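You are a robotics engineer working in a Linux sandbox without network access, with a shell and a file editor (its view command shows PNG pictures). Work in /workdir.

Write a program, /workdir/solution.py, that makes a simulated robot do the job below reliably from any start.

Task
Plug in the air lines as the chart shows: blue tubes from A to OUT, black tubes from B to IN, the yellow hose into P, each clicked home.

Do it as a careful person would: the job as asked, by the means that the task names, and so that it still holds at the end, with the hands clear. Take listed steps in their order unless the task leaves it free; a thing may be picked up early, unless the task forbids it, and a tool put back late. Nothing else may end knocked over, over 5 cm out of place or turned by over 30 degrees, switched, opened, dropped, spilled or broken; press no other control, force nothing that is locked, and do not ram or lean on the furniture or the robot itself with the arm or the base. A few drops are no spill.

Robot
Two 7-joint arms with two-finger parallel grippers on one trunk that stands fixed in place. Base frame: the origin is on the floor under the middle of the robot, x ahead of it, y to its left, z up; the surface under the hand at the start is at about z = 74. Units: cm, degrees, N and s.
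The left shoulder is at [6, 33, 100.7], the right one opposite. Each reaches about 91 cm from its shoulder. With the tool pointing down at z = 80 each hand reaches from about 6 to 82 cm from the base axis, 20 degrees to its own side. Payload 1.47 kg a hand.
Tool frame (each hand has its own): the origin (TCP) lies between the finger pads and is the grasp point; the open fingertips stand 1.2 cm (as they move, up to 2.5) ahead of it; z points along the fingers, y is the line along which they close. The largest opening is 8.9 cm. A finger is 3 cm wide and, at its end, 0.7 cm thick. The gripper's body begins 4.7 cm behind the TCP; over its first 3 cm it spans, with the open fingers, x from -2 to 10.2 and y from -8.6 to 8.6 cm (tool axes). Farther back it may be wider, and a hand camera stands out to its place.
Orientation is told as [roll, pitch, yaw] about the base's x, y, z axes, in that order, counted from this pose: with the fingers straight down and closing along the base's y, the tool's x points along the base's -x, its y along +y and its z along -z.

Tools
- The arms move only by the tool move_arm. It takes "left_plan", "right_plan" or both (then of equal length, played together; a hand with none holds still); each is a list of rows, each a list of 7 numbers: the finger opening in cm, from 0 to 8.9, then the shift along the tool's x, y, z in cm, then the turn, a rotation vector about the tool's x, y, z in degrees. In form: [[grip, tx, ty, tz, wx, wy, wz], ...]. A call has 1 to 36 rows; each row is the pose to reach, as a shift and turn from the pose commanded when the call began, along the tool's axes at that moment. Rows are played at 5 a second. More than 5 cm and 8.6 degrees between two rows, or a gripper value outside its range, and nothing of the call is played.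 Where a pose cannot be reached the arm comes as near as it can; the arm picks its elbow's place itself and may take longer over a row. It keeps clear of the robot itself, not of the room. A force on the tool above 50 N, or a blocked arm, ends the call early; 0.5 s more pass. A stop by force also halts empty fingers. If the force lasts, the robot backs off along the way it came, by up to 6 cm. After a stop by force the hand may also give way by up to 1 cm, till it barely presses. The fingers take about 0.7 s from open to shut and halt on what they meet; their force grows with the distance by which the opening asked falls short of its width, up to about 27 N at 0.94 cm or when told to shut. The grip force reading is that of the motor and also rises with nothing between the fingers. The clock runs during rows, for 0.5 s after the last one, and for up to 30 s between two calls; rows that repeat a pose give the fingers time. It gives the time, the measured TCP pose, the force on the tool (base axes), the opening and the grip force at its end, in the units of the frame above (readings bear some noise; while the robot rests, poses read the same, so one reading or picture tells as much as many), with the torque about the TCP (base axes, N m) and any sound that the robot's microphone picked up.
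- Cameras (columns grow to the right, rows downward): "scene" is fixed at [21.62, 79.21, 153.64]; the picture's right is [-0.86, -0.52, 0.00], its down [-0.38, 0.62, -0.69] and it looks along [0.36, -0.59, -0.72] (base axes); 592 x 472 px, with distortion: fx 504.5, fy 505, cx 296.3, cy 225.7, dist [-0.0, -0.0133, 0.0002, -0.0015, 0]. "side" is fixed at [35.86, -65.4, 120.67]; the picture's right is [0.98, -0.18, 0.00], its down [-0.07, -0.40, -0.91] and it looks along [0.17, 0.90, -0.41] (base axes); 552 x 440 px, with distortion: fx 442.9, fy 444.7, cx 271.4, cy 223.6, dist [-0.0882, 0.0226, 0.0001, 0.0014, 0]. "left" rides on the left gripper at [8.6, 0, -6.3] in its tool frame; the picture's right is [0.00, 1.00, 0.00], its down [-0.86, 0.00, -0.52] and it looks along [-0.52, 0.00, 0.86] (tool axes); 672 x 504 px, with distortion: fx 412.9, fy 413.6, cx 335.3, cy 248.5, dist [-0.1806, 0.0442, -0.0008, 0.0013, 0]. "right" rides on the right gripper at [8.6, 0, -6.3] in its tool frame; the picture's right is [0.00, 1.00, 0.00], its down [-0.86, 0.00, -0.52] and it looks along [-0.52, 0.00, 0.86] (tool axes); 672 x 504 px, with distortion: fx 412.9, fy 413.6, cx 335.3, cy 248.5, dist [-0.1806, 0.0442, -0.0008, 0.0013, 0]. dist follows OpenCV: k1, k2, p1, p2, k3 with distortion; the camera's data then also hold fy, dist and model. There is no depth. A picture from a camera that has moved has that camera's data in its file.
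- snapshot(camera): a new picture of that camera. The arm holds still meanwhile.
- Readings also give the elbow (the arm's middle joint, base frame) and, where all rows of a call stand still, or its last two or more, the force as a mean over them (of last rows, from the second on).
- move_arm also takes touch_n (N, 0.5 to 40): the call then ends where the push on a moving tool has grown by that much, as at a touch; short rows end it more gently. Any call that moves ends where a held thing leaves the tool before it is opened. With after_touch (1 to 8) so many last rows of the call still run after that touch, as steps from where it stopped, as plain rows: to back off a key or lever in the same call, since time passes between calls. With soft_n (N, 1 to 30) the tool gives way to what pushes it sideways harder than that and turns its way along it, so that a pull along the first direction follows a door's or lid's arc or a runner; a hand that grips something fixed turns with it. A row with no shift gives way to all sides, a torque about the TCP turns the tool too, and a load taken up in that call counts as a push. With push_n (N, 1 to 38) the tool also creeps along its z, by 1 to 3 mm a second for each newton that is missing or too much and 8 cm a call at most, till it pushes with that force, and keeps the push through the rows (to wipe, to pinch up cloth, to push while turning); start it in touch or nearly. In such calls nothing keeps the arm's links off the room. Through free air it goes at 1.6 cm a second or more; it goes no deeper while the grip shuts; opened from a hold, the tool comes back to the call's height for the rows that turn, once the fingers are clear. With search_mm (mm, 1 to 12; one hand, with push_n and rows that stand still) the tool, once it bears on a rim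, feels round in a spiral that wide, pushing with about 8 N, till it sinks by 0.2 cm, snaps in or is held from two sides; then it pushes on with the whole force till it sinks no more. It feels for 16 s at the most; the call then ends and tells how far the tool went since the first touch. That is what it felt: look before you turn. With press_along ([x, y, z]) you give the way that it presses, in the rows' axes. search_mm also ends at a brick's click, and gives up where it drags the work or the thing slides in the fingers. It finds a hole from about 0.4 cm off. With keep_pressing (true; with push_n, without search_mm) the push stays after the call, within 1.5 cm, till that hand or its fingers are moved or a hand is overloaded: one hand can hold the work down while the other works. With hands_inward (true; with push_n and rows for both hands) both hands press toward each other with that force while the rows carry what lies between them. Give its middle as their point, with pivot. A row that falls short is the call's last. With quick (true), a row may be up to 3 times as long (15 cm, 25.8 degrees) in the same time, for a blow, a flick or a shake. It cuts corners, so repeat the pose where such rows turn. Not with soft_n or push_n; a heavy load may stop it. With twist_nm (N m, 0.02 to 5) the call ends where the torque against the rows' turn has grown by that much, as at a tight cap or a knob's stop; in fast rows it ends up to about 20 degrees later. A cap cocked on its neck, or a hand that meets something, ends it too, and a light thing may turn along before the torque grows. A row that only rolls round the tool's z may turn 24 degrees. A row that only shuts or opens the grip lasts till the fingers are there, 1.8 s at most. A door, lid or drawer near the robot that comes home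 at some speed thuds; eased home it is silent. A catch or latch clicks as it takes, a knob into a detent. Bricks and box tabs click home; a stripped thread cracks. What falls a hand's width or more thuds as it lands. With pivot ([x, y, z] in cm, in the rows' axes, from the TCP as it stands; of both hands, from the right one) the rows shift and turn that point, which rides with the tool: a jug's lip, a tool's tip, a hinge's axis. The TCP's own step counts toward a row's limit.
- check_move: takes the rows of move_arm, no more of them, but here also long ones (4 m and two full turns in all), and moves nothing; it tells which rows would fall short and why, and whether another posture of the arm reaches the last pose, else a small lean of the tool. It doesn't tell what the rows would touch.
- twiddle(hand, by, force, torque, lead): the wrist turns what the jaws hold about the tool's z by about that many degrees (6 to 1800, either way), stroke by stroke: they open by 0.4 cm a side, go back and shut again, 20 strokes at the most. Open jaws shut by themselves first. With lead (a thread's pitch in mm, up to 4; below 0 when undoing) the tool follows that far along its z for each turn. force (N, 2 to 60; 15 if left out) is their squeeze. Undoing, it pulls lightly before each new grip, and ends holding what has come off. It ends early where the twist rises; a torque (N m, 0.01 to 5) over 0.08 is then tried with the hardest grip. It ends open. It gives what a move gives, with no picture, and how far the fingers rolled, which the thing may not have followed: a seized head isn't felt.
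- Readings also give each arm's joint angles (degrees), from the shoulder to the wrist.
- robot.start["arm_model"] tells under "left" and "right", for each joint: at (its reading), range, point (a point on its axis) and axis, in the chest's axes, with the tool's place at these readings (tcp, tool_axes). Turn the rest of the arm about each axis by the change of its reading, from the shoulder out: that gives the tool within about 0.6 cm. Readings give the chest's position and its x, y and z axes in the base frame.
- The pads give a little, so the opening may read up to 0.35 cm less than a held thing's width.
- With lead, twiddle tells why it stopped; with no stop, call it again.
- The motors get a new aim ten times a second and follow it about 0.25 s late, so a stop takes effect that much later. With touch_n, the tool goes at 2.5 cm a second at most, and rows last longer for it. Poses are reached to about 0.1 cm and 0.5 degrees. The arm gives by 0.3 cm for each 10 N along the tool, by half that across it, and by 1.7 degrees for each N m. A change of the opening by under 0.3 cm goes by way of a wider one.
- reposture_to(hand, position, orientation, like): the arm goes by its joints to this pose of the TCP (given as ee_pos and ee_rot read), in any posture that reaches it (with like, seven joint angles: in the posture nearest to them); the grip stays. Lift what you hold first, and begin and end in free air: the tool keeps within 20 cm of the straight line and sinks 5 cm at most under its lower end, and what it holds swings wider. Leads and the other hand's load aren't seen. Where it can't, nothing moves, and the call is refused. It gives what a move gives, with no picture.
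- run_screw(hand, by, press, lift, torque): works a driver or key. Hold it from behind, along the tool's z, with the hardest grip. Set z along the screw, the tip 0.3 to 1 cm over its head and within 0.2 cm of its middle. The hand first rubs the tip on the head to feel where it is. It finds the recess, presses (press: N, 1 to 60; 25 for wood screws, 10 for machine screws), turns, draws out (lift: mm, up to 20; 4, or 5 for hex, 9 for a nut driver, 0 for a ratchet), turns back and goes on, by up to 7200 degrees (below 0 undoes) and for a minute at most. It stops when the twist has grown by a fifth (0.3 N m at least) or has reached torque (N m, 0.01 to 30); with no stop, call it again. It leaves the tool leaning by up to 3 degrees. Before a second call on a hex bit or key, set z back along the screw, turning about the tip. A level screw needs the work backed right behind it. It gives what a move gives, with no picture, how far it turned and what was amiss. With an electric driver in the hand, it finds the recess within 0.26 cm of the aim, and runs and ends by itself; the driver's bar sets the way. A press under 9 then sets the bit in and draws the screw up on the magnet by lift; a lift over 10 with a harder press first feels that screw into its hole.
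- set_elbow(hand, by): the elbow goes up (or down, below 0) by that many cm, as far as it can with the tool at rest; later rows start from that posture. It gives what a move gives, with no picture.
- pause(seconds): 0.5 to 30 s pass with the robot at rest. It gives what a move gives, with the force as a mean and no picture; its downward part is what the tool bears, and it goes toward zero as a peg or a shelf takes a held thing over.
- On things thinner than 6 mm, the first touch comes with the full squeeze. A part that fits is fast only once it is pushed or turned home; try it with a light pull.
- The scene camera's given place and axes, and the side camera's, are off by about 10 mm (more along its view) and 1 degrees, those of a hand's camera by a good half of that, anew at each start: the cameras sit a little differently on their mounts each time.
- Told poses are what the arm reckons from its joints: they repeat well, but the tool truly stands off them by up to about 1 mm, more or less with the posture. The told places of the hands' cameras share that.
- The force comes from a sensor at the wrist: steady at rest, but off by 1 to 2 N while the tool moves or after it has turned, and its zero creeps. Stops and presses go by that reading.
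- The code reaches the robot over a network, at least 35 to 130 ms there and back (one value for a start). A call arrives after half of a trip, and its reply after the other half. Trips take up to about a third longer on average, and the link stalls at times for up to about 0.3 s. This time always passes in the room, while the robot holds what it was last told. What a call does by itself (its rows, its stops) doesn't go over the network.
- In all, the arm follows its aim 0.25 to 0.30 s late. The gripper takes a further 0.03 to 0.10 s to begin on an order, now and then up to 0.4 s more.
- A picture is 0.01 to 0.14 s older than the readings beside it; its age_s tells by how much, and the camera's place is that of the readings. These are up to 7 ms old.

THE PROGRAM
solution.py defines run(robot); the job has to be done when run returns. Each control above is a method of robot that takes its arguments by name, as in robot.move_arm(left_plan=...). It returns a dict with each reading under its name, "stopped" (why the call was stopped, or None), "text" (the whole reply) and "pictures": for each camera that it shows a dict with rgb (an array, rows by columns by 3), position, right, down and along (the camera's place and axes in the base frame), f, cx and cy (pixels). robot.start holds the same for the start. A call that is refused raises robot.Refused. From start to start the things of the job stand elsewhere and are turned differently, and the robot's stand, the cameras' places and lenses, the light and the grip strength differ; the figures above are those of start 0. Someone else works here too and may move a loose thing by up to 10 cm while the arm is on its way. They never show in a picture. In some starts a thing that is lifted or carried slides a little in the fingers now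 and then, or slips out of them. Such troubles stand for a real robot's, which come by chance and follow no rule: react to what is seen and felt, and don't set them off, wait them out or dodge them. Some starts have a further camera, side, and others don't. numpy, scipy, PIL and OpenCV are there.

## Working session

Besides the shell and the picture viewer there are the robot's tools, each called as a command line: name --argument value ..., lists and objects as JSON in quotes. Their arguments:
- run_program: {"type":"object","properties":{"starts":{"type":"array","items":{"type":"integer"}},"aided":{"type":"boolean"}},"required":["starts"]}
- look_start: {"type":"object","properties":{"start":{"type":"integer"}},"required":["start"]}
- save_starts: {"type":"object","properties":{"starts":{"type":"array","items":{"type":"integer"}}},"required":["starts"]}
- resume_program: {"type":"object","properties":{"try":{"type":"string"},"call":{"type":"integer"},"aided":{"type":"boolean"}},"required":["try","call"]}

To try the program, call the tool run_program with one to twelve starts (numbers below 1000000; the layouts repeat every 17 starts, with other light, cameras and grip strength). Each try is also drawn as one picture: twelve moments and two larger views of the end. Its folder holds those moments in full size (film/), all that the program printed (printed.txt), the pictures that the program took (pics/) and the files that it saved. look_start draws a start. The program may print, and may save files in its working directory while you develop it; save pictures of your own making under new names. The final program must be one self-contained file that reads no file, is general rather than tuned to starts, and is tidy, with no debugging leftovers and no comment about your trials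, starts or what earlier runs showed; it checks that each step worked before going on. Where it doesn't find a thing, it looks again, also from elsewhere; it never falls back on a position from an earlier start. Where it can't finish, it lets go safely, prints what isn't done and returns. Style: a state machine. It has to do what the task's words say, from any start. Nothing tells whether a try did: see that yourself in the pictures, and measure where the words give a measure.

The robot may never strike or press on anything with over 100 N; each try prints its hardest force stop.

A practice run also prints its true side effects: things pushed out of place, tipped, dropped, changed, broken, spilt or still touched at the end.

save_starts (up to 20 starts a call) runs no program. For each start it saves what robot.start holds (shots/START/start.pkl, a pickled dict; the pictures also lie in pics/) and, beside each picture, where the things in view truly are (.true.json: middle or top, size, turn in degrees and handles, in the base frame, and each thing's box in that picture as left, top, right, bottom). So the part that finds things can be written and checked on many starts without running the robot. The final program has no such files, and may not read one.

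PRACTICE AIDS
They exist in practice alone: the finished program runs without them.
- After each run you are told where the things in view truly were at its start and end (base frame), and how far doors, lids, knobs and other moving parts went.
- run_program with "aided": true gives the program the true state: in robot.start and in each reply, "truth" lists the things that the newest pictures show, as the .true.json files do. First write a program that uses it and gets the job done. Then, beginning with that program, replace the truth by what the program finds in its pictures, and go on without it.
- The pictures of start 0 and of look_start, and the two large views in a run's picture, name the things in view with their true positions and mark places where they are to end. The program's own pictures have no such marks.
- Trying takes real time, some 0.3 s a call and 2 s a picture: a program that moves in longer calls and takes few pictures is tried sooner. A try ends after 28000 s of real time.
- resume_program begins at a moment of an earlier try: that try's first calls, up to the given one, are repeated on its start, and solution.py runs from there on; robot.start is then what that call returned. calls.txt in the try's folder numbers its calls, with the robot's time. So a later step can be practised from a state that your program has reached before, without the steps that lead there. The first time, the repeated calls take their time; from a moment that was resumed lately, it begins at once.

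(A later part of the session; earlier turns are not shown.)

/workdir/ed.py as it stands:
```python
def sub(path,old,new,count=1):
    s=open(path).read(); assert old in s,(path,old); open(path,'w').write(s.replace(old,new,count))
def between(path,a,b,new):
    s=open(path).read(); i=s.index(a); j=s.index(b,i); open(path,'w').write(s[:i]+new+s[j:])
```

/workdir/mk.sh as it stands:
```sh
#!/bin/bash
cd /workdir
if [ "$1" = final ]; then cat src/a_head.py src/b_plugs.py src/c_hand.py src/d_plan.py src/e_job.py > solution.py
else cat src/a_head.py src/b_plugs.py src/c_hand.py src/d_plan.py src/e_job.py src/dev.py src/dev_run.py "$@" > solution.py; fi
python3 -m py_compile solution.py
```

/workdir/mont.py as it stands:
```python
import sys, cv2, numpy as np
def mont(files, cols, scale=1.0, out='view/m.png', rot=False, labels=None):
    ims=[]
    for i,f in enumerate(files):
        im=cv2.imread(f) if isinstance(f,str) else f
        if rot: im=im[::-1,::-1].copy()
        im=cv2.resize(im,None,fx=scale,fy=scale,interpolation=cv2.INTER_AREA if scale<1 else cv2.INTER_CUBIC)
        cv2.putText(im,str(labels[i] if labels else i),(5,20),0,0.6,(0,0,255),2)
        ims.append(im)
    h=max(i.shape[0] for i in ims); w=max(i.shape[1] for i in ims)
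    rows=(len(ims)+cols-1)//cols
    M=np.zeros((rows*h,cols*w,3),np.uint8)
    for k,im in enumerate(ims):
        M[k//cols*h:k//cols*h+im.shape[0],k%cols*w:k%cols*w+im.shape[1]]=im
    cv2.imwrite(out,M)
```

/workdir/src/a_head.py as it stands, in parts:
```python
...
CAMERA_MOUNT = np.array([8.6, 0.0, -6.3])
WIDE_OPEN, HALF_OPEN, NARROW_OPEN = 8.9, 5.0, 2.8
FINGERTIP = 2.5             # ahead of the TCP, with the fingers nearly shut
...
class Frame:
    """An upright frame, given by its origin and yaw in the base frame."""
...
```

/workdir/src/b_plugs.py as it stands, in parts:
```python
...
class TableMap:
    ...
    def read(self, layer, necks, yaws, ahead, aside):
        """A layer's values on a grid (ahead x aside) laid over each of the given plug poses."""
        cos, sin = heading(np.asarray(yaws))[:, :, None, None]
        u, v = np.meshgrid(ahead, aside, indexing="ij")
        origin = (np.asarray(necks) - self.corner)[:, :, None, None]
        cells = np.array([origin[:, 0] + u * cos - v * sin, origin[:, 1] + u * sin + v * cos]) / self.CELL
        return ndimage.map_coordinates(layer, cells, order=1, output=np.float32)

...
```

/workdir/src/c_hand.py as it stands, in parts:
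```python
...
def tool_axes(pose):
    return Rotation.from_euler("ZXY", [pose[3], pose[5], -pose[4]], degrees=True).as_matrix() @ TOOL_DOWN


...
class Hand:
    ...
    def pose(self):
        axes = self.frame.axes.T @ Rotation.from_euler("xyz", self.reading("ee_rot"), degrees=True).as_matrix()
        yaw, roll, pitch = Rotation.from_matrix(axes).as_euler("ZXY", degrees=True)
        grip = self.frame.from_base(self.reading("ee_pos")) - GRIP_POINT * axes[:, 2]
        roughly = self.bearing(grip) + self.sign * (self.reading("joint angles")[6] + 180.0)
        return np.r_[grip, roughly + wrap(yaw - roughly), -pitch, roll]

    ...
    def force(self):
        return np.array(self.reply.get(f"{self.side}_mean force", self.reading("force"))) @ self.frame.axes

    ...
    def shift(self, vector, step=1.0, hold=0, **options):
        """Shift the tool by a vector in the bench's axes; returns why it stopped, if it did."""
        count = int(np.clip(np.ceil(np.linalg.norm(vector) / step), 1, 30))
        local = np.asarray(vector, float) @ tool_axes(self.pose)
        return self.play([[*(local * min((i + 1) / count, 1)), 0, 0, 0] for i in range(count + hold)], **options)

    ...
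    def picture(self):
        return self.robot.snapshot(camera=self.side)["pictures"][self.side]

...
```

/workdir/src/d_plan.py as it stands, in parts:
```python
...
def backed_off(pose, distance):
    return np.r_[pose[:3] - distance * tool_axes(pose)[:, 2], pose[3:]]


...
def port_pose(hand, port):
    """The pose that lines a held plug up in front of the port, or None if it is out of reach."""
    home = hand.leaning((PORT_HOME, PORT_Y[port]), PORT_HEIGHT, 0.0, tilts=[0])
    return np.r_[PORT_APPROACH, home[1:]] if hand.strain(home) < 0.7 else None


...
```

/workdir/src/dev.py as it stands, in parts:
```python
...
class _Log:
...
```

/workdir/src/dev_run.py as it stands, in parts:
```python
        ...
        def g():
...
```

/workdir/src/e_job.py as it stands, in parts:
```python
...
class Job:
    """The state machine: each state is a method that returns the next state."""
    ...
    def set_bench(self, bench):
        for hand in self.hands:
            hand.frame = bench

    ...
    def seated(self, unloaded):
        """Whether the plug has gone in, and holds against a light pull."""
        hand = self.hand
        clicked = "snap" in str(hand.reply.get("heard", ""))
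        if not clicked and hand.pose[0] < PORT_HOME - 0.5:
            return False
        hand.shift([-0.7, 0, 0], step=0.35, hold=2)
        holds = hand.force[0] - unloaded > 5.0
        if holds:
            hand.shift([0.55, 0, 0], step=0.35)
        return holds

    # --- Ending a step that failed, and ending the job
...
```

```bash
cd /workdir && python3 sh.py 013_start6 280 304 -m | cut -c1-240; python3 sh.py 013_start6 10 24 -m | cut -c1-240; cat lg.py | head -30
```

```text
  #280 t=573.6 r n=3 [62.84, -23.05, 81.44] [0.1, 4.3, -0.1] F [0.06, -0.59, 0.65] w 2.87 0.2 q [-5, 35, 18, 96, -11, 56, -163]
  #281 t=575.4 r n=6 [58.82, -23.04, 92.39] [0.1, 4.2, -0.1] F [0.0, -0.6, 0.4] w 2.87 0.0 q [-8, 19, 21, 100, -6, 66, -165]
== SURVEY  # 281
  #282 t=579.2 r n=15 [30.07, -62.03, 104.78] [-0.1, 0.2, -70.1] F [0.1, 0.4, 0.3] w 2.87 0.1 q [-40, -20, -9, 123, -3, 77, -157]
  #283 t=584.6 l n=21 [39.3, -12.11, 110.77] [0.2, -0.1, -0.3] F [-0.2, 0.3, -0.6] w 8.87 0.0 q [-104, -21, 148, 69, 11, 93, -133]
  #285 t=587.6 l n=10 [39.49, 16.07, 110.79] [-0.2, 0.2, 0.1] F [0.1, 0.3, -0.7] w 8.87 0.1 q [-108, 25, 145, 113, -14, 88, -140]
  #287 t=591.6 l n=15 [47.99, 45.61, 106.92] [0.1, 0.1, 90.0] F [-0.1, 0.0, -0.2] w 8.87 0.1 q [-135, 15, 125, 108, -12, 81, -96]
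seen [('black', [-5.0, 0.6], -82, 0.84), ('yellow', [-20.7, -27.8], 50, 0.82), ('black', [-9.5, 45.0], 96, 0.67)]
== CHOOSE  # 288
grip left ('black', [-9.5, 45.0], 96, 0.67) 1.05 0.0 0.0 room 1.15 strain 0.0 -> 1B depth -0.07
== PICK  # 288
  #289 t=595.4 l n=7 [55.72, 54.05, 89.04] [-0.2, -0.3, 95.7] F [-0.4, -0.3, -0.4] w 2.75 0.1 q [-153, -29, 122, 106, 28, 60, -126]
  #291 t=597.0 l n=4 [55.57, 53.95, 79.12] [0.1, 0.1, 95.7] F [0.7, -0.3, 0.1] w 2.75 0.0 q [-159, -38, 131, 110, 38, 49, -132]
  #292 t=598.3 l n=3 [55.6, 54.23, 77.58] [0.0, 0.2, 95.7] F [0.1, 0.2, 0.2] w 2.75 0.0 q [-161, -40, 133, 110, 40, 48, -134]
  #293 t=600.3 l n=7 [55.59, 54.14, 76.45] [0.0, 0.2, 95.7] F [-0.1, -0.4, 0.3] w 2.75 0.5 q [-161, -41, 134, 110, 41, 47, -134] the force on the tool changed by as much as was asked{'stopped in row 7 (left hand)': "the force on t
  #294 t=602.0 l n=3 [55.59, 54.14, 76.47] [0.0, 0.2, 95.7] F [-0.22, -0.17, 0.32] w 1.36 27.5 q [-161, -41, 134, 110, 41, 47, -134]
grip left ('black', [-9.5, 45.0], 96, 0.67) 1.05 0.0 0.0 room 1.15 strain 0.0 -> 1B depth -0.12
== LAY_OUT  # 294
  #295 t=608.0 l n=24 [50.43, 65.52, 124.74] [-15.2, -9.6, 98.5] F [0.2, -0.1, -0.8] w 1.36 28.2 q [-162, -18, 107, 65, 21, 91, -130]
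  #296 t=610.9 l n=18 [49.45, 55.05, 124.61] [-23.8, -3.5, 42.2] F [0.3, 0.6, -0.9] w 1.39 27.7 q [-175, -6, 131, 70, 29, 102, -175]  {'left hand out of reach, approached as far as the arm can': 'row 11 (row 11: joint 1, 7 at its 
!! Setback('the left arm did not get there (out of reach)')
== RECOVER  # 296
  #297 t=612.2 l n=28 [49.39, 55.75, 122.88] [-22.4, -3.9, 42.7] F [0.0, 0.1, -0.7] w 1.39 27.9 q [-172, -4, 130, 74, 26, 98, -176]  {'left hand out of reach, approached as far as the arm can': 'row 3 (row 3: joint 1, 7 at its end
  #298 t=631.7 l n=30 [49.35, 55.59, 76.88] [-22.5, -3.9, 42.7] F [0.1, 0.2, 0.7] w 1.36 27.9 q [-96, 43, 60, 130, -32, 26, -155] the force on the tool changed by as much as was asked{'stopped in row 30 (left hand)': "the force on
  #299 t=633.3 l n=3 [49.34, 55.63, 76.9] [-22.4, -3.8, 42.7] F [0.96, -0.64, 1.89] w 5.0 0.1 q [-96, 43, 60, 130, -32, 26, -155]
  #300 t=635.0 l n=5 [45.58, 58.66, 88.43] [-22.4, -4.0, 42.7] F [0.1, 0.5, 0.4] w 4.96 0.0 q [-122, 40, 86, 129, -26, 45, -160]  {'heard': 'thud, thud'}
  #301 t=636.3 l n=3 [45.61, 58.65, 88.4] [-22.4, -3.9, 42.7] F [0.33, 0.18, -0.07] w 4.96 0.0 q [-122, 40, 86, 129, -25, 45, -160]
  #302 t=637.3 l n=2 [44.25, 59.63, 92.35] [-22.4, -3.9, 42.7] F [0.4, 0.2, 0.0] w 4.96 0.0 q [-129, 40, 94, 127, -24, 51, -161]
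  #303 t=640.2 l n=11 [34.98, 30.12, 106.81] [-0.1, -0.1, 44.8] F [0.2, 0.0, -0.2] w 4.96 0.0 q [-138, 42, 156, 132, -16, 87, -111]
  #304 t=644.2 l n=0 [34.98, 30.13, 106.8] [-0.1, 0.0, 45.0] F [0.1, -0.3, -0.3] w 4.96 0.0 q [7, -37, -1, 133, 0, 84, -129]
== SURVEY  # 304
  #11 t=23.5 r n=19 [30.01, -62.02, 104.53] [0.3, 0.1, -70.0] F [0.0, 1.0, -0.1] w 8.87 0.1 q [-3, -27, -39, 123, -16, 78, -145]
  #12 t=27.3 l n=15 [58.79, 21.51, 98.74] [0.2, -7.8, -2.4] F [-0.1, 0.2, 0.0] w 8.87 0.1 q [123, -40, -90, 104, -47, 74, -139]
  #14 t=29.3 l n=6 [53.36, 20.54, 93.48] [0.1, -32.1, -9.8] F [0.3, 0.2, 0.3] w 8.87 0.1 q [94, -40, -76, 139, -77, 40, -121]
  #16 t=31.9 l n=9 [58.04, 18.52, 95.67] [0.1, -20.1, 33.0] F [0.2, -0.2, 0.2] w 8.87 0.0 q [130, -26, -99, 113, -51, 62, -95]
  #18 t=34.2 l n=7 [59.01, 17.06, 93.43] [-18.9, -14.0, 12.7] F [0.2, 0.3, 0.5] w 8.87 0.1 q [116, -46, -92, 120, -53, 45, -121]
bench [64.88  9.94 74.09] -0.12 [array([ 0.51, -0.07, -0.35,  0.17, -0.11, -0.52]), array([-0.22,  0.1 , -0.72, -0.43, -0.07,  0.62])]
== SURVEY  # 19
  #20 t=39.1 l n=12 [41.15, -9.46, 109.32] [-1.7, -1.9, 0.9] F [0.1, 0.2, 0.2] w 8.87 0.0 q [175, -42, -90, 77, -44, 98, -102]  {'left hand out of reach, approached as far as the arm can': 'row 11 (row 11: joint 1 at its end (1 is
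!! Setback('the left arm did not get there (out of reach)')
== RECOVER  # 20
  #21 t=40.4 l n=3 [41.14, -9.42, 109.26] [-1.7, -1.9, 0.9] F [0.19, 0.19, 0.08] w 8.87 0.0 q [175, -42, -89, 78, -44, 97, -102]
  #22 t=41.3 l n=1 [41.14, -9.42, 109.26] [-1.7, -1.9, 0.9] F [0.21, 0.18, 0.09] w 8.87 0.0 q [175, -42, -89, 78, -44, 97, -102]
  #23 t=44.5 l n=13 [35.07, 29.98, 106.92] [0.2, 0.1, 44.9] F [0.3, -0.3, 0.4] w 8.87 0.1 q [91, -69, -42, 128, -42, 110, -78]
  #24 t=47.0 l n=0 [35.07, 30.02, 106.94] [0.1, 0.2, 44.8] F [-0.1, 0.3, 0.6] w 8.87 0.0 q [7, -36, -1, 132, -1, 84, -129]
== SURVEY  # 24
import pickle,glob,numpy as np,cv2,sys
from mont import mont
def load(run):
    f=open(sorted(glob.glob(f'runs/{run}*/log.pkl'),key=len)[0],'rb'); out=[]
    while True:
        try: out.append(pickle.load(f))
        except Exception: return out
def img(e):
    im=e[2]['pictures'][e[1]]['rgb'][...,::-1]
    return (im[::-1,::-1] if e[1] in('left','right') else im).copy()
if __name__=='__main__':
    L=load(sys.argv[1]); sel=[e for e in L if eval(sys.argv[2],{'n':e[0],'c':e[1]})]
    mont([img(e) for e in sel],int(sys.argv[3]),float(sys.argv[4]),'view/a.png',labels=[e[0] for e in sel])
```

```bash
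cd /workdir && for r in runs/013*; do echo $r; grep -o ' [lr] n=.* q \[[^]]*\]' $r/dev.txt | python3 -c "
import sys,re,ast
L=[(l[1],ast.literal_eval(l[l.index(' q ')+3:])) for l in sys.stdin]
for h in 'lr':
    print(h,' '.join(str(q[2]) for s,q in L if s==h))
" | cut -c1-1100; done
```

```text
runs/013_start11
l -55 -91 -78 -103 -93 -94 -94 -94 -42 -1 26 14 -2 -12 8 31 -33 29 16 -1 10 9 9 8 8 -1 -1 -1 -1 36 23 8 14 14 14 14 14 8 8 8 9 46 34 21 21 23 23 23 23 45 57 51 51 50 48 48 48 48 52 19 110 52 51 55 47 46 44 44 63 82 56 52 51 49 49 49 49 56 41 44 58 63 66 66 53 48 48 46 46 46 46 55 60 47 44 42 36 34 33 33 37 95 122 125 125 127 126 127 127 120 20 109 52 53 50 44 42 41 41 53 114 81 77 77 75 75 75 75 86 132 69 124 116 104 81 74 120 98 94 92 92 93 88 88 85 85 85 85 96 87 125 120 73 65 64 63 63 77 73 72 70 70 70 70 78 126
r -53 -41 -39 -41 -28 -47 -30 -24 -20 -16 -16 87 83 83 115 124 143 123 109 116 120 120 145 152 152 152 152 153 153 149 127 150 144 133 132 130 130 175 173 173 173 175 175 175 170 126
runs/013_start14
l -41 -55 -76 -68 -80 -81 -56 -41 -56 -55 -32 -34 -51 -85 -120 -124 -127 -127 -128 -129 -129 -111 -27 -29 -47 -50 -70 -75 -80 -80 -12 2 2 2 2 3 3 3 3 5 -36 29 8 -8 0 -1 -1 -1 -1 -10 -63 -113 -119 -119 -121 -120 -121 -121 -107 -52 -64 -91 -99 -104 -104 -103 -110 -110 -114 -113 -113 -113 -96 -68 -43 -57 -87 -100 -102 -103 -103 -78 -46 -35 -34 -33 -31 -31 -31 -31 -34 -54 2 -12 -30 -46 -12 7 -53 5 -10 -28 10 -6 -24 -38 -6 12 -9 -7 -7 -8 -8 -10 -9 -9 -12 12 -5 -22 -12 -10 -10 -9 -9 -17 -59 -44 -40 -27 -27 -22 -22 -21 -21 -22 -23 12 -5 -23 -36 -4 14 30 11 -7 -20 16 35 -16 -20 -20 -20 -20 13 12 12 12 12 12 12 22 52 23 11 43 40 39 39 39 55 50 50 48 48 48 48 57 17
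r -53 -33 -26 -30 -24 -49 -35 -29 -24 -20 -20 96 89 89 119 125 144 140 126 123 120 120 129 138 138 139 139 139 139 132 126 153 150 141 139 137 137 130 131 131 135 142 128 108 103 113 113 70 63 62 60 60 62 63 62 60 60 62 65 61 61 97 96 105 146 -1 -35 0 0 0 0 0 3 3 3 5 6 5 5 5 5 5 5 7 -23
runs/013_start5
l -55 -74 -63 -77 -80 -48 -38 -55 -55 -24 -30 -48 -66 -52 -49 -47 -47 -48 -46 -46 -62 -18 -24 -42 16 16 13 13 12 12 3 11 19 18 17 17 18 18 18 18 21 -24 45 20 7 14 12 14 13 13 16 16 16 14 52 24 12 21 21 20 19 19 7 -14 -6 -5 -5 -3 -3 -3 -3 -4 -2 -2 -2 0 0 0 1 1 1 -4 -1 29 9 -6 -17 11 29 17 18 18 17 17 17 17 17 20 34 11 -4 15 16 16 16 16 10 10 10 10 30 8 -7 8 9 9 9 9 3 3 3 3 27 7 -8 2 2 2 2 2 -4 -4 -4 -4 24 5 -11 -5 -6 -7 -7 -7 -9 -72 -116 -122 -123 -124 -123 -123 -123 -108 -47 -67 -95 -102 -106 -106 -102 -109 -110 -113 -113 -113 -113 -96 -61 -42 -56 -66 -86 -90 -92 -92 -65 -39 -31 -28 -28 -26 -26 -26 -26 -30 -52 5 -10 -28 -39 -34 -33 -32 -32 -40 -59 -44 -40 -27 -26 -24 -24 -24 -24 -26 -26 -36 -46 -47 -49 -49 13 12 12 12 12 12 12 14 48 22 9 55 49 48 47 47 71 66 65 62 62 62 62 74 124
r -56 -68 -57 -59 -46 -54 -26 -13 -12 -5 -5 96 92 92 123 125 146 138 125 122 119 119 133 136 138 142 142 144 144 138 127 153 142 132 131 131 131 149 160 160 163 165 165 165 152 126
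runs/013_start6
l -56 -90 -76 -99 -92 -90 -89 -89 -42 -1 26 9 -7 -16 2 22 -36 24 8 -9 -5 -4 -4 -3 -4 -7 -7 -7 -7 34 14 1 9 9 8 8 8 -3 -3 -3 -3 42 21 8 18 16 15 15 15 31 48 44 41 41 40 40 40 40 45 7 111 40 35 28 44 60 -8 59 37 30 75 81 95 98 99 99 74 30 25 84 61 56 56 54 54 54 54 63 42 50 69 75 81 81 58 54 53 50 50 50 50 61 66 129 113 94 77 74 72 72 98 135 151 152 152 152 152 152 152 149 126 148 145 125 122 131 133 134 134 107 131 130 60 60 86 86 94 156 -1 27 9 -7 -16 3 22 41 24 10 0 24 48 62 126 126 114 122 141 127
r -45 -15 -15 -14 -4 -39 -9 -7 -9 -8 -8 90 85 85 116 124 143 146 137 134 133 132 126 132 132 134 142 127 107 111 115 115 126 127 127 112 125 112 66 61 57 57 60 56 56 54 55 55 55 53 54 55 57 55 55 71 71 76 144 -1 -34 0 1 1 1 1 7 7 7 8 8 8 8 10 -25 12 14 15 15 14 14 13 13 13 14 14 13 12 12 11 11 19 18 18 18 18 18 18 21 -9
runs/013_start8
l -10 -33 -51 -42 -25 -58 -14 -26 -54 -21 -20 -19 -19 -19 -30 -29 -29 -34 -31 -33 -64 -62 -95 -105 -111 -111 -130 -130 -130 -118 -22 -30 -62 -68 -53 -50 -48 -48 -48 -46 -46 -61 -8 -23 -49 -44 -56 -58 -57 -57 -7 8 4 4 4 4 5 5 5 7 -30 29 2 -14 -12 -12 -5 -5 -4 -4 -3 -2 -2 -10 0 6 -13 -35 -34 -28 -29 -28 -28 -36 86 67 60 60 57 57 57 57 74 135 123 101 96 90 90 74 68 67 63 64 64 63 80 121 141 116 93 81 80 78 78 104 134 141 143 143 145 145 146 146 141 127 150 147 115 71 61 59 58 58 76 113 70 63 62 59 59 59 59 76 131 118 93 85 79 80 76 68 68 63 63 63 63 78 126 142 114 138 145 146 147 147 139 153 153 153 153 153 153 149 126
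r -35 11 10 9 16 -29 23 23 26 26 26 26 30 28 28 28 28 28 28 33 -12 46 46 54 51 48 48 50 46 46 44 44 44 44 53 13
runs/013_start9
l -3 -16 -22 -50 -53 -49 -30 -57 -9 -24 -60 -29 -25 -24 -23 -24 -33 -34 -34 -37 -40 -32 -60 -70 -88 -91 -93 -93 -100 -101 -101 -90 -41 -32 -59 -86 -95 -96 -98 -98 -49 -66 -60 -44 -44 -40 -40 -40 -40 -44 -53 -1 -20 -53 -60 -101 -112 -118 -117 -99 -61 -97 -111 -112 -116 -116 -116 -116 -80 -53 -70 -95 -100 -103 -103 -105 -112 -113 -116 -115 -115 -115 -93 -32 -31 -62 -92 -102 -103 -104 -104 -84 -24 -42 -38 -38 -32 -32 -31 -31 -33 -48 6 -16 -44 16 18 15 15 14 14 18 -30 -48 -86 -94 -94 -97 -97 -97 -97 -78 -55 -75 -92 -95 -97 -97 -88 -94 -95 -99 -98 -98 -98 -80 -46 -32 -57 -65 -56 -52 -50 -50 -94 -105 -106 -110 -110 -110 -110 -84 -56
r -46 1 0 -1 6 -44 22 28 36 36 36 36 34 34 34 27 24 24 28 30 30 30 28 26 26 26 26 26 26 31 -18 50 56 79 87 89 88 110 112 112 59 53 57 89 110 115 115 58 52 52 50 50 50 50 62 15
```

```bash
cd /workdir && python3 sh.py 013_start14 178 196 -m | cut -c1-250; python3 sh.py 013_start6 136 148 -m | cut -c1-250;  python3 sh.py 013_start5 124 140 -m | cut -c1-250; sed -n 183,188p runs/013_start14/calls.txt | cut -c1-200; grep -h '^bench' runs/013_start{14,6,5}/dev.txt; grep -h '#186 ' runs/013_start14/dev.txt; grep -h '#132 ' runs/013_start5/dev.txt
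```

```text
  #178 t=364.8 r n=4 [39.86, -24.91, 79.11] [0.1, 0.0, -77.8] F [0.1, -0.3, -0.6] w 2.77 0.0 q [-96, 7, 108, 154, -14, 29, -79]
  #179 t=366.0 r n=3 [39.8, -25.01, 77.49] [0.2, 0.1, -77.8] F [-0.1, -0.2, 0.2] w 2.77 0.1 q [-89, -3, 103, 154, 7, 25, -94]
  #180 t=368.0 r n=7 [39.87, -24.98, 76.49] [0.2, 0.0, -77.8] F [-0.1, -0.1, 0.7] w 2.77 0.1 q [-96, -8, 113, 154, 19, 24, -103] the force on the tool changed by as much as was asked{'stopped in row 6 (right hand)': "the force on 
  #181 t=369.4 r n=3 [39.85, -24.89, 76.5] [0.2, 0.0, -77.8] F [-0.17, -0.3, 0.85] w 1.44 27.9 q [-96, -8, 113, 154, 19, 24, -102]
grip right ('black', [-20.1, -35.8], -78, 0.74) 1.05 0.0 0.0 room 0.82 strain 0.0 -> lifter IN depth -0.06
== CARRY  # 181
  #182 t=373.9 r n=19 [54.54, -23.11, 85.84] [0.1, 0.1, -0.3] F [1.0, -0.2, -1.3] w 1.44 28.1 q [-52, 33, 70, 118, -38, 56, -142]
== INSERT  # 183
  #184 t=375.2 r n=3 [55.46, -22.91, 81.53] [0.1, 0.0, 0.2] F [1.0, 0.0, -0.7] w 1.44 27.7 q [-46, 38, 63, 117, -43, 53, -139]
  #185 t=376.4 r n=3 [56.04, -23.02, 81.52] [0.1, 0.1, 0.2] F [0.88, -0.21, -0.81] w 1.44 27.4 q [-45, 38, 62, 116, -43, 53, -140]
  #186 t=382.0 r n=3 [57.65, -23.0, 81.72] [-1.2, 1.8, -0.4] F [-6.73, -1.73, 0.7] w 1.41 28.3 q [-41, 41, 60, 110, -43, 58, -140] it sank and bears again, or is held from two sides{'the right tool went since the first touch': [0.
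  #187 t=383.4 r n=4 [57.02, -23.04, 81.69] [-1.2, 2.0, -0.3] F [2.06, -0.32, -1.18] w 1.41 27.8 q [-42, 40, 60, 111, -42, 58, -140]
  #188 t=384.8 r n=4 [54.99, -23.02, 81.71] [-1.2, 1.9, -0.3] F [0.7, -0.5, -0.8] w 1.41 28.0 q [-45, 37, 62, 116, -42, 55, -140]
  #189 t=385.7 r n=1 [55.54, -22.97, 81.62] [0.1, -0.3, 0.2] F [0.8, 0.0, -0.8] w 1.41 27.6 q [-46, 37, 63, 117, -43, 52, -140]
  #190 t=386.9 r n=3 [56.03, -22.98, 81.43] [0.2, 0.2, 0.2] F [0.82, -0.23, -1.01] w 1.41 27.3 q [-45, 38, 62, 116, -43, 53, -140]
  #191 t=392.3 r n=3 [57.71, -23.0, 81.74] [-0.9, 2.8, -0.3] F [-7.32, -1.35, 0.13] w 1.37 27.9 q [-40, 41, 60, 109, -42, 59, -141] it sank and bears again, or is held from two sides{'the right tool went since the first touch': [0
  #192 t=393.7 r n=4 [57.04, -22.96, 81.75] [-0.9, 3.0, -0.3] F [2.41, -0.37, -0.87] w 1.37 27.7 q [-41, 40, 60, 110, -41, 58, -141]
  #193 t=395.1 r n=4 [55.13, -23.03, 81.71] [-0.9, 3.0, -0.3] F [0.9, -0.6, -0.7] w 1.37 28.2 q [-44, 38, 62, 115, -40, 56, -140]
!! Setback('the plug did not click into port lifter IN')
== RECOVER  # 193
  #194 t=397.0 r n=6 [47.55, -22.99, 77.75] [0.0, 0.3, -0.4] F [1.2, -0.3, -0.8] w 1.37 28.0 q [-53, 30, 65, 135, -44, 41, -135]
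  #195 t=398.9 r n=6 [47.62, -23.02, 76.52] [-0.1, -0.2, -0.4] F [0.2, 0.0, -0.5] w 1.37 28.2 q [-50, 31, 61, 135, -47, 39, -133] the force on the tool changed by as much as was asked{'stopped in row 6 (right hand)': "the force on
  #196 t=400.6 r n=3 [47.61, -23.02, 76.52] [-0.1, -0.1, -0.4] F [-0.05, -0.42, -0.04] w 4.96 0.1 q [-50, 31, 61, 135, -47, 39, -133]
  #136 t=264.8 r n=3 [45.56, -27.64, 76.51] [0.0, 0.0, -64.6] F [-0.53, 0.35, 1.12] w 1.36 27.9 q [-53, 20, 57, 142, -34, 31, -83]
grip right ('blue', [-18.8, -38.5], -64, 0.66) 1.05 0.0 0.0 room 1.09 strain 0.0 -> lifter OUT depth -0.08
== CARRY  # 136
  #137 t=268.9 r n=17 [59.3, -11.11, 85.78] [-0.2, 0.1, -0.1] F [-0.1, -0.9, 0.0] w 1.36 27.9 q [-24, 44, 60, 97, -42, 65, -132]
== INSERT  # 138
  #139 t=270.3 r n=3 [60.36, -11.01, 81.65] [0.2, -0.3, -0.1] F [-0.1, -0.4, -0.1] w 1.36 27.9 q [-22, 48, 56, 96, -45, 61, -131]
  #140 t=271.6 r n=3 [60.76, -11.02, 81.51] [0.3, 0.1, -0.1] F [0.25, -0.72, -0.08] w 1.36 28.2 q [-21, 49, 56, 95, -45, 61, -132]
  #141 t=279.7 r n=3 [62.4, -10.95, 81.91] [-1.4, 3.4, -0.4] F [-7.8, -1.38, 1.46] w 1.36 27.8 q [-16, 52, 54, 85, -43, 69, -135] it sank and bears again, or is held from two sides{'the right tool went since the first touch': [0.8
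  #142 t=281.4 r n=5 [59.97, -10.98, 81.87] [-1.4, 3.5, -0.4] F [0.1, -0.7, 0.1] w 1.36 27.9 q [-19, 49, 55, 92, -42, 66, -133]
  #143 t=282.2 r n=1 [60.39, -10.94, 81.6] [0.3, 0.0, -0.2] F [-0.3, -0.6, 0.4] w 1.36 27.9 q [-21, 48, 55, 96, -44, 60, -131]
  #144 t=283.5 r n=3 [60.81, -11.16, 81.52] [-0.2, 0.1, -0.2] F [-0.09, -0.75, 0.08] w 1.36 27.9 q [-20, 48, 55, 95, -44, 61, -132]
  #145 t=287.5 r n=3 [62.6, -11.01, 81.75] [-0.8, 2.6, -0.2] F [-9.06, -1.28, 2.63] w 1.36 27.9 q [-16, 52, 53, 86, -43, 67, -135] it sank and bears again, or is held from two sides{'the right tool went since the first touch': [0.
  #146 t=289.1 r n=4 [61.96, -10.99, 81.78] [-0.8, 2.6, -0.3] F [4.52, 0.28, -0.8] w 1.36 27.9 q [-17, 51, 54, 88, -42, 66, -134]
  #147 t=290.9 r n=5 [59.87, -10.99, 81.74] [-0.8, 2.8, -0.2] F [0.0, -0.1, 0.0] w 1.36 28.2 q [-20, 48, 55, 94, -42, 64, -133]
!! Setback('the plug did not click into port lifter OUT')
== RECOVER  # 147
  #148 t=292.8 r n=6 [50.86, -10.96, 77.82] [-0.1, 0.0, -0.2] F [0.1, -0.5, 0.0] w 1.36 27.8 q [-27, 39, 57, 119, -46, 48, -123]
  #124 t=249.9 l n=7 [44.38, 40.5, 76.58] [-0.3, 0.0, 100.5] F [-0.1, 0.0, 0.2] w 2.76 0.0 q [-31, 9, 19, 146, -7, 25, -85] the force on the tool changed by as much as was asked{'stopped in row 7 (left hand)': "the force on the to
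  #125 t=251.3 l n=3 [44.38, 40.5, 76.6] [-0.3, 0.0, 100.5] F [-0.39, -0.19, 0.55] w 1.36 28.0 q [-31, 9, 19, 146, -7, 25, -85]
grip left ('blue', [-15.8, 31.4], 100, 0.79) 1.05 0.0 0.0 room 0.98 strain 0.0 -> 1A depth -0.03
== LAY_OUT  # 125
  #126 t=257.3 l n=24 [42.19, 52.23, 124.86] [0.1, 0.0, 100.5] F [-0.2, -0.3, -0.7] w 1.36 27.9 q [-36, -2, 7, 71, 0, 111, -108]
  #127 t=262.0 l n=20 [43.22, 31.63, 124.9] [0.1, -0.2, 0.2] F [-0.2, -0.2, -0.8] w 1.4 28.7 q [20, -10, -14, 80, -3, 110, -175]
  #128 t=268.2 l n=28 [54.3, 14.89, 85.83] [-0.3, 0.2, -0.3] F [-0.5, -0.4, -0.5] w 1.4 28.0 q [26, 16, -6, 115, 2, 49, -162]
landing [-27.8  21.6]
== INSERT  # 129
  #130 t=269.5 l n=3 [55.4, 14.96, 81.61] [0.1, -0.3, 0.2] F [-0.6, -0.3, -0.5] w 1.4 28.0 q [25, 22, -5, 115, 2, 43, -161]
  #131 t=270.7 l n=3 [55.97, 14.98, 81.7] [0.3, 0.2, 0.2] F [-0.62, -0.33, -0.25] w 1.4 28.2 q [25, 23, -5, 113, 2, 44, -162]
  #132 t=277.7 l n=3 [57.7, 14.88, 81.07] [0.1, 4.6, -0.2] F [-8.62, -0.06, -0.13] w 1.4 27.8 q [22, 29, -3, 104, 4, 52, -164] it sank and bears again, or is held from two sides{'the left tool went since the first touch': [0.82, -
  #133 t=279.2 l n=4 [56.97, 14.86, 81.06] [-0.1, 4.1, -0.2] F [-0.13, -0.35, -0.2] w 1.4 27.6 q [22, 27, -3, 107, 4, 50, -164]
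  #134 t=280.6 l n=4 [55.09, 14.87, 81.11] [-0.1, 4.1, -0.2] F [-0.4, -0.4, -0.2] w 1.4 27.7 q [22, 24, -3, 111, 4, 48, -163]
  #135 t=281.4 l n=1 [55.38, 14.98, 81.58] [-0.1, 0.3, -0.2] F [-0.4, -0.5, -0.4] w 1.4 27.9 q [23, 22, -3, 114, 2, 44, -162]
  #136 t=282.6 l n=3 [56.04, 14.9, 81.71] [0.3, -0.3, 0.3] F [-0.63, -0.36, -0.3] w 1.4 27.7 q [24, 23, -4, 113, 2, 44, -161]
  #137 t=290.0 l n=3 [57.68, 14.87, 81.01] [0.0, 3.1, 0.1] F [-8.23, -0.2, -0.29] w 1.4 27.5 q [21, 28, -2, 106, 3, 49, -163] it sank and bears again, or is held from two sides{'the left tool went since the first touch': [0.77, -0
  #138 t=291.4 l n=4 [57.01, 14.86, 80.93] [-0.1, 2.6, 0.1] F [0.15, -0.57, -0.03] w 1.4 28.0 q [21, 27, -2, 108, 3, 48, -162]
  #139 t=292.9 l n=4 [55.0, 14.86, 80.96] [-0.1, 2.6, 0.1] F [-0.4, -0.3, -0.4] w 1.4 27.2 q [22, 24, -2, 113, 2, 46, -162]
!! Setback('the plug did not click into port 1A')
== RECOVER  # 139
  #140 t=294.7 l n=6 [45.97, 14.84, 77.91] [0.3, 0.1, 0.1] F [-0.6, -0.6, 0.0] w 1.4 27.6 q [24, 14, 0, 135, 0, 31, -155]
183 373.9 s snapshot
184 375.2 s move_arm
185 376.4 s move_arm
186 382.0 s move_arm
187 383.4 s move_arm
188 384.8 s move_arm
bench [59.95 10.02 74.06] 0.11 [array([ 0.69,  0.36, -0.93,  0.73, -0.54, -0.84]), array([-0.2 ,  0.23, -0.71,  0.27,  0.28, -0.1 ])]
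bench [64.88  9.94 74.09] -0.12 [array([ 0.51, -0.07, -0.35,  0.17, -0.11, -0.52]), array([-0.22,  0.1 , -0.72, -0.43, -0.07,  0.62])]
bench [59.95  9.96 74.13] -0.0 [array([ 0.13,  0.06, -0.74, -0.95, -0.19,  0.01]), array([-0.61,  0.24,  1.48,  0.26,  0.06, -0.13])]
  #186 t=382.0 real=759 r n=3 [57.65, -23.0, 81.72] [-1.2, 1.8, -0.4] F [-6.73, -1.73, 0.7] w 1.41 28.3 q [-41, 41, 60, 110, -43, 58, -140] stopped in row 3 (right hand): it sank and bears again, or is held from two sides; the commanded pose is now the measured one {'the right tool went since the first touch': [0.8, 0.05, 0.22], 'stopped in row 3 (right hand)': 'it sank and bears again, or is held from two sides; the commanded pose is now the measured one'}
  #132 t=277.7 real=546 l n=3 [57.7, 14.88, 81.07] [0.1, 4.6, -0.2] F [-8.62, -0.06, -0.13] w 1.4 27.8 q [22, 29, -3, 104, 4, 52, -164] stopped in row 3 (left hand): it sank and bears again, or is held from two sides; the commanded pose is now the measured one {'the left tool went since the first touch': [0.82, -0.04, -0.43], 'stopped in row 3 (left hand)': 'it sank and bears again, or is held from two sides; the commanded pose is now the measured one'}
```

```bash
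cd /workdir && cat > land.py <<'E'
# planned landing vs the true free end afterwards
import glob,re,ast,sys,numpy as np
for run in sorted(glob.glob(f'runs/{sys.argv[1]}')):
    L=open(run+'/dev.txt').read().split('\n'); O=None
    for i,l in enumerate(L):
        if l.startswith('bench'): O=np.array([float(v) for v in l.split('[')[1].split(']')[0].split()])
        if l.startswith('grip'): g=l
        if l.startswith('landing'):
            P=np.array([float(v) for v in l.split('[')[1].split(']')[0].split()])
            m=re.match(r'\s+#(\d+) t=([\d.]+) real=\d+ (\w) n=\d+ (\[.*?\]) (\[.*?\]) F',L[i-2])
            pos=np.array(ast.literal_eval(m.group(4)))-O
            col=g.split("'")[1]; port=g.split('->')[1].split()[0]
            seen=next((k for k in L[i:] if k.startswith('seen')),None)
            if not seen: continue
            S=[t for t in ast.literal_eval(seen[5:]) if t[0]==col]
            S.sort(key=lambda t:np.linalg.norm(np.array(t[1])-P))
            print(run[5:].ljust(12),port,'plan',P,'hang',pos[:2].round(0),np.round(ast.literal_eval(m.group(5))),'seen',S[:1] and (S[0][1],S[0][2]),'d',S[:1] and (np.array(S[0][1])-P).round(0))
E
python3 land.py '01[23]*' | sort -k2,2 -s
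```

```text
012_start1   1A plan [-24.1  33.7] hang [-16.  40.] [-36. -12.  40.] seen ([-26.5, 32.8], 88) d [-2. -1.]
012_start4   1A plan [-18.8  36.7] hang [-9. 39.] [-32. -21.  23.] seen ([-21.5, 34.4], 75) d [-3. -2.]
013_start5   1A plan [-27.8  21.6] hang [-17.  22.] [ 0. -0.  0.] seen ([-20.8, 5.4], 4) d [  7. -16.]
013_start5   1A plan [-18.5  30.1] hang [-8. 31.] [-36. -12.   8.] seen ([-18.2, 34.1], 69) d [0. 4.]
013_start6   1A plan [-26.5  31.8] hang [-15.  33.] [-40.   0.   0.] seen ([-28.2, 31.9], 92) d [-2.  0.]
013_start8   1A plan [-26.5  31.8] hang [-17.  37.] [-40.  -0.  19.] seen ([-30.3, 32.9], 108) d [-4.  1.]
013_start9   1A plan [-20.   32.7] hang [-11.  38.] [-33. -22.  39.] seen ([-20.8, 33.2], 69) d [-1.  0.]
012_start1   1B plan [-26.5  36.6] hang [-19.  44.] [-36. -12.  46.] seen ([-26.7, 40.0], 104) d [-0.  3.]
012_start4   1B plan [-26.5  36.6] hang [-17.  40.] [-33. -21.  28.] seen ([-29.4, 38.1], 102) d [-3.  2.]
013_start5   1B plan [-26.5  36.6] hang [-6. 11.] [-0.  0.  1.] seen ([-27.8, 38.5], 98) d [-1.  2.]
013_start8   1B plan [-26.5  36.6] hang [-18.  42.] [-36. -12.  34.] seen ([-27.4, 36.0], 90) d [-1. -1.]
013_start9   1B plan [-26.5  36.6] hang [-19.  43.] [-33. -21.  50.] seen ([-26.2, 40.0], 100) d [0. 3.]
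012_start1   2A plan [-21.5 -40.1] hang [-16. -30.] [-10.  -0.  60.] seen ([-20.8, -41.6], -84) d [ 1. -2.]
012_start4   2A plan [-21.5 -40.1] hang [-17. -30.] [-30.   4.  58.] seen ([-26.0, -40.4], -93) d [-4. -0.]
012_start5   2A plan [-21.5 -40.1] hang [-17. -30.] [-30.   8.  55.] seen ([-23.8, -42.0], -98) d [-2. -2.]
013_start5   2A plan [-21.5 -40.1] hang [-17. -30.] [-30.   9.  55.] seen ([-22.8, -42.1], -94) d [-1. -2.]
013_start6   2A plan [-24.1 -38.5] hang [-18. -29.] [-31.  13.  47.] seen ([-30.5, -36.9], -96) d [-6.  2.]
013_start8   2A plan [-21.5 -40.1] hang [-16. -30.] [-20.   5.  58.] seen ([-23.1, -41.9], -94) d [-2. -2.]
013_start9   2A plan [-24.1 -38.5] hang [-18. -29.] [-5.  5. 54.] seen ([-29.3, -38.9], -99) d [-5. -0.]
012_start1   2B plan [-18.8 -36.7] hang [-15. -27.] [-10.   0.  65.] seen ([-16.3, -38.1], -74) d [ 2. -1.]
012_start4   2B plan [-16.  -37.9] hang [-13. -27.] [-31.   8.  65.] seen ([-17.0, -38.5], -80) d [-1. -1.]
013_start5   2B plan [-21.5 -35.3] hang [-17. -25.] [-25.   9.  56.] seen ([-20.7, -36.8], -81) d [ 1. -2.]
013_start6   2B plan [-16.  -37.9] hang [-13. -27.] [-36.  12.  61.] seen ([-23.8, -37.6], -96) d [-8.  0.]
013_start8   2B plan [-18.8 -36.7] hang [-14. -26.] [-15.  10.  63.] seen ([-20.4, -37.4], -82) d [-2. -1.]
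013_start9   2B plan [-21.5 -35.3] hang [-16. -26.] [-5. -0. 60.] seen ([-27.4, -33.9], -88) d [-6.  1.]
012_start10  1A plan [-26.5  31.8] hang [-18.  37.] [-33. -21.  39.] seen ([-23.1, 32.5], 80) d [3. 1.]
013_start11  1A plan [-26.6  27.6] hang [-16.  28.] [-5.  0.  0.] seen ([-31.5, 32.2], 111) d [-5.  5.]
013_start14  1A plan [-18.8  36.7] hang [-9. 39.] [-33. -22.  20.] seen ([-19.5, 33.7], 72) d [-1. -3.]
012_start10  1B plan [-26.5  36.6] hang [-18.  43.] [-32. -22.  44.] seen ([-25.4, 38.0], 87) d [1. 1.]
013_start11  1B plan [-27.8  26.4] hang [-17.  26.] [-0.  0. -0.] seen ([-33.4, 36.1], 122) d [-6. 10.]
013_start14  1B plan [-26.5  36.6] hang [-6. 11.] [-0.  0.  1.] seen [] d []
012_start10  2A plan [-24.1 -38.5] hang [-18. -29.] [-10.  10.  53.] seen ([-25.6, -41.1], -100) d [-2. -3.]
013_start11  2A plan [-24.6 -34.3] hang [-18. -25.] [-35.   4.  47.] seen ([-21.5, -41.9], -90) d [ 3. -8.]
013_start14  2A plan [-21.5 -40.1] hang [-17. -30.] [-31.   9.  55.] seen ([-25.5, -41.0], -100) d [-4. -1.]
012_start10  2B plan [-21.5 -35.3] hang [-16. -26.] [-10.  -0.  60.] seen ([-27.5, -35.5], -106) d [-6. -0.]
013_start11  2B plan [-24.1 -33.7] hang [-18. -24.] [-35.  -0.  55.] seen ([-27.2, -35.5], -106) d [-3. -2.]
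013_start14  2B plan [-21.5 -35.3] hang [-17. -25.] [-25.   9.  56.] seen ([-27.7, -35.5], -102) d [-6. -0.]
```

```bash
cd /workdir && cat > src/t_ins.py <<'E'

CASES={382.0:('right','lifter IN',(59.95,10.02,74.06),0.11,-0.06),279.7:('right','lifter OUT',(64.88,9.94,74.09),-0.12,-0.08),277.7:('left','1A',(59.95,9.96,74.13),0.0,-0.03)}
def run(robot):
    log=_Log(robot); job=Job(log)
    side,port,o,yaw,depth=CASES[min(CASES,key=lambda t:abs(t-robot.start['time_s']))]
    job.set_bench(Frame(o,yaw)); hand=job.hand=getattr(job,side); hand.opening=0.0; hand.carrying=True
    goal=backed_off(port_pose(hand,port),depth)
    print('pose',hand.pose.round(2),'goal',goal.round(2))
    ahead=[float(v) for v in np.array([1.0,0,0])@tool_axes(hand.pose)]
    print('ahead',ahead)
    hand.shift(np.r_[0,(goal-hand.pose)[1:3]],step=0.1,hold=8,push_n=22.0,press_along=ahead)
    print(hand.reply['text'][:1500]); print('pose',hand.pose.round(2))
    print(job.seated(0.0),hand.force)
    hand.picture()
E
./mk.sh src/t_ins.py; cat runs/013_start14/printed.txt | head; ls runs/013_start14
```

```text
insert: the plug did not click into port lifter IN
All air lines are plugged in.
calls.txt
dev.txt
film
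film.png
log.pkl
pics
printed.txt
solution.py
```

resume_program --try "013_start6" --call 141 --aided true

```text
start 6: the program ran to its end; ended at 284 s after 3 calls; force stops 0; side effects: air blue tube1a is still touched; picture: runs/014_start6/film.png
truly, at the start (base frame, cm): blue air tube middle [43.6, 25.7, 74.4]; blue air plug middle [39.3, 3.7, 74.7], turned 171.0 degrees; blue air plug middle [48.9, 47.4, 74.7], turned -13.0 degrees; black air tube middle [43.9, 11.7, 74.4]; black air plug middle [39.9, -10.3, 74.7], turned 171.0 degrees; black air plug middle [46.8, 33.9, 74.7], turned -4.0 degrees; blue air tube middle [59.4, 15.5, 74.4]; blue air plug middle [64.0, -6.1, 74.7], turned -175.0 degrees; blue air plug middle [49.7, 35.3, 74.7], turned 33.0 degrees; black air tube middle [56.8, 18.2, 74.6]; black air plug middle [57.0, -4.1, 74.7], turned -175.0 degrees; black air plug middle [57.8, 40.5, 74.7], turned -3.0 degrees; yellow air hose middle [51.9, -24.2, 74.8]; yellow air plug middle [62.3, -13.8, 74.8], turned -91.0 degrees
truly, at the end (base frame, cm): blue air tube middle [43.9, 25.6, 74.4]; blue air plug middle [39.3, 3.7, 74.7], turned 171.0 degrees; blue air plug middle [48.9, 47.5, 74.7], turned -12.0 degrees; black air tube middle [46.0, 35.6, 74.6]; black air plug middle [44.2, 13.3, 74.7], turned 176.0 degrees; black air plug middle [46.9, 57.9, 74.7], turned 0.0 degrees; blue air tube middle [52.4, -5.9, 77.3]; blue air plug middle [63.8, -11.0, 79.8], turned -91.0 degrees; blue air plug middle [63.6, 0.2, 79.8], turned -90.0 degrees; black air tube middle [57.7, 32.8, 74.5]; black air plug middle [60.2, 10.6, 74.8], turned 6.0 degrees; black air plug middle [55.6, 55.1, 74.8], turned -175.0 degrees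; yellow air hose middle [47.1, -33.2, 74.8]; yellow air plug middle [44.4, -18.0, 74.8], turned -40.0 degrees; air line chart middle [87.6, 9.4, 91.6], turned -89.0 degrees
pose [ -2.51 -20.97   6.05  -0.2   -3.4   -1.4 ] goal [ -4.   -21.     5.72   0.     0.     0.  ]
ahead [-0.9982279079628523, 0.003436477081193983, -0.05940735972401059]
time_s: 282.8
left_ee_pos: [29.98, 61.99, 104.76]
left_ee_rot: [-0.1, 0.1, 70.1]
left_force: [-0.1, 0.2, -0.6]
left_mean force: [-0.09, 0.17, -0.65]
left_ft_torque: [-0.05, -0.01, -0.02]
left_gripper_width: 2.87
left_finger_force: 0.0
left_joint angles: [-58.7, -20.0, 7.0, 123.6, 2.6, 76.4, -162.7]
left_elbow: [3.88, 28.3, 130.01]
right_ee_pos: [63.45, -10.99, 81.3]
right_ee_rot: [-1.8, 4.8, -0.3]
right_force: [-21.2, -5.9, 4.6]
right_mean force: [-18.8, -5.45, 4.38]
right_ft_torque: [0.03, 0.35, -0.09]
right_gripper_width: 1.36
right_finger_force: 27.6
right_joint angles: [-13.4, 55.1, 52.2, 79.6, -42.5, 71.7, -136.5]
right_elbow: [32.11, -34.99, 114.79]
right joints allow a turn about the tool's z of: [350.0, -40.0]
chest position: [-0.05, -0.01, 100.7]
chest axes: [[1.0, 0.0, 0.0006], [0.0, 1.0, 0.0001], [-0.0006, -0.0001, 1.0]]
heard: snap
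pose [ -1.53 -20.99   5.47  -0.03  -4.8   -1.79]
False [-4.13645139 -1.69866708 -1.17      ]
```

```bash
cd /workdir && python3 - <<'E'
from ed import *
sub('src/e_job.py','''        hand.shift([-0.7, 0, 0], step=0.35, hold=2)
        holds = hand.force[0] - unloaded > 5.0
        if holds:
            hand.shift([0.55, 0, 0], step=0.35)
        return holds
''','''        hand.shift([(hand.force[0] - unloaded - 10.0) / ARM_STIFFNESS, 0, 0], step=0.35, hold=2)
        holds = hand.force[0] - unloaded > 5.0
        if holds:
            hand.shift([0.5, 0, 0], step=0.35)
        return holds
''')
sub('src/a_head.py','''WIDE_OPEN, HALF''','''ARM_STIFFNESS = 25.0        # N per cm, across the fingers
WIDE_OPEN, HALF''')
E
./mk.sh src/t_ins.py
```

```text
(no output)
```

resume_program --try "013_start5" --call 132 --aided true

```text
start 5: the program ran to its end; ended at 283 s after 3 calls; force stops 0; side effects: air blue tube1b is still touched; picture: runs/015_start5/film.png
truly, at the start (base frame, cm): blue air tube middle [36.9, 10.4, 74.4]; blue air plug middle [37.9, -11.9, 74.7], turned -178.0 degrees; blue air plug middle [36.0, 32.8, 74.7], turned 2.0 degrees; black air tube middle [39.9, 23.6, 74.4]; black air plug middle [41.7, 1.3, 74.7], turned -175.0 degrees; black air plug middle [37.7, 45.9, 74.7], turned 5.0 degrees; blue air tube middle [56.5, 17.1, 74.4]; blue air plug middle [56.1, -5.2, 74.7], turned 180.0 degrees; blue air plug middle [56.4, 39.5, 74.7], turned 0.0 degrees; black air tube middle [52.0, 20.8, 74.4]; black air plug middle [52.3, -1.5, 74.7], turned -179.0 degrees; black air plug middle [51.7, 43.2, 74.7], turned 1.0 degrees; yellow air hose middle [46.7, -27.9, 74.8]; yellow air plug middle [57.1, -19.3, 74.8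], turned -84.0 degrees
truly, at the end (base frame, cm): blue air tube middle [47.1, -4.4, 77.6]; blue air plug middle [58.7, 0.2, 79.8], turned -90.0 degrees; blue air plug middle [58.5, -11.0, 79.8], turned -90.0 degrees; black air tube middle [39.9, 23.6, 74.4]; black air plug middle [41.7, 1.3, 74.7], turned -175.0 degrees; black air plug middle [37.7, 45.9, 74.7], turned 5.0 degrees; blue air tube middle [36.4, 18.0, 76.1]; blue air plug middle [17.2, 21.5, 67.8], turned 124.0 degrees; blue air plug middle [58.2, 15.0, 79.5], turned -93.0 degrees; black air tube middle [49.1, 35.4, 74.4]; black air plug middle [51.5, 13.2, 74.7], turned -174.0 degrees; black air plug middle [47.8, 57.8, 74.7], turned 1.0 degrees; yellow air hose middle [41.2, -33.8, 74.8]; yellow air plug middle [32.4, -17.0, 74.8], turned -5.0 degrees; air line chart middle [82.8, 10.0, 91.6], turned -90.0 degrees; white bottle middle [56.7, -90.5, 85.0], turned -61.0 degrees
pose [-2.39  4.93  5.21 -0.21 -4.6   0.1 ] goal [-4.    5.    5.77  0.    0.    0.  ]
ahead [-0.996772805738212, 0.0036306187034382885, -0.0801922212474648]
time_s: 281.2
left_ee_pos: [57.81, 14.88, 80.99]
left_ee_rot: [0.4, 6.2, -0.3]
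left_force: [-22.1, 1.1, -0.3]
left_mean force: [-21.54, 1.12, 0.33]
left_ft_torque: [0.1, 0.29, 0.03]
left_gripper_width: 1.4
left_finger_force: 28.1
left_joint angles: [21.4, 30.3, -3.1, 101.5, 3.9, 54.3, -164.1]
left_elbow: [24.11, 26.21, 123.41]
right_ee_pos: [29.83, -61.94, 104.9]
right_ee_rot: [0.1, 0.0, -70.0]
right_force: [0.0, 0.8, -0.1]
right_mean force: [-0.09, 0.71, -0.14]
right_ft_torque: [-0.13, -0.01, -0.02]
right_gripper_width: 2.87
right_finger_force: 0.2
right_joint angles: [-156.4, 42.5, 126.7, 121.4, -32.8, 87.7, -129.6]
right_elbow: [-8.3, -43.92, 124.41]
left joints allow a turn about the tool's z of: [50.0, -360.0]
chest position: [-0.05, -0.01, 100.7]
chest axes: [[1.0, 0.0, 0.0005], [0.0, 1.0, 0.0], [-0.0005, 0.0, 1.0]]
pose [-2.33  4.93  5.12 -0.34 -6.2   0.4 ]
False [-1.01 -2.88 -5.74]
```

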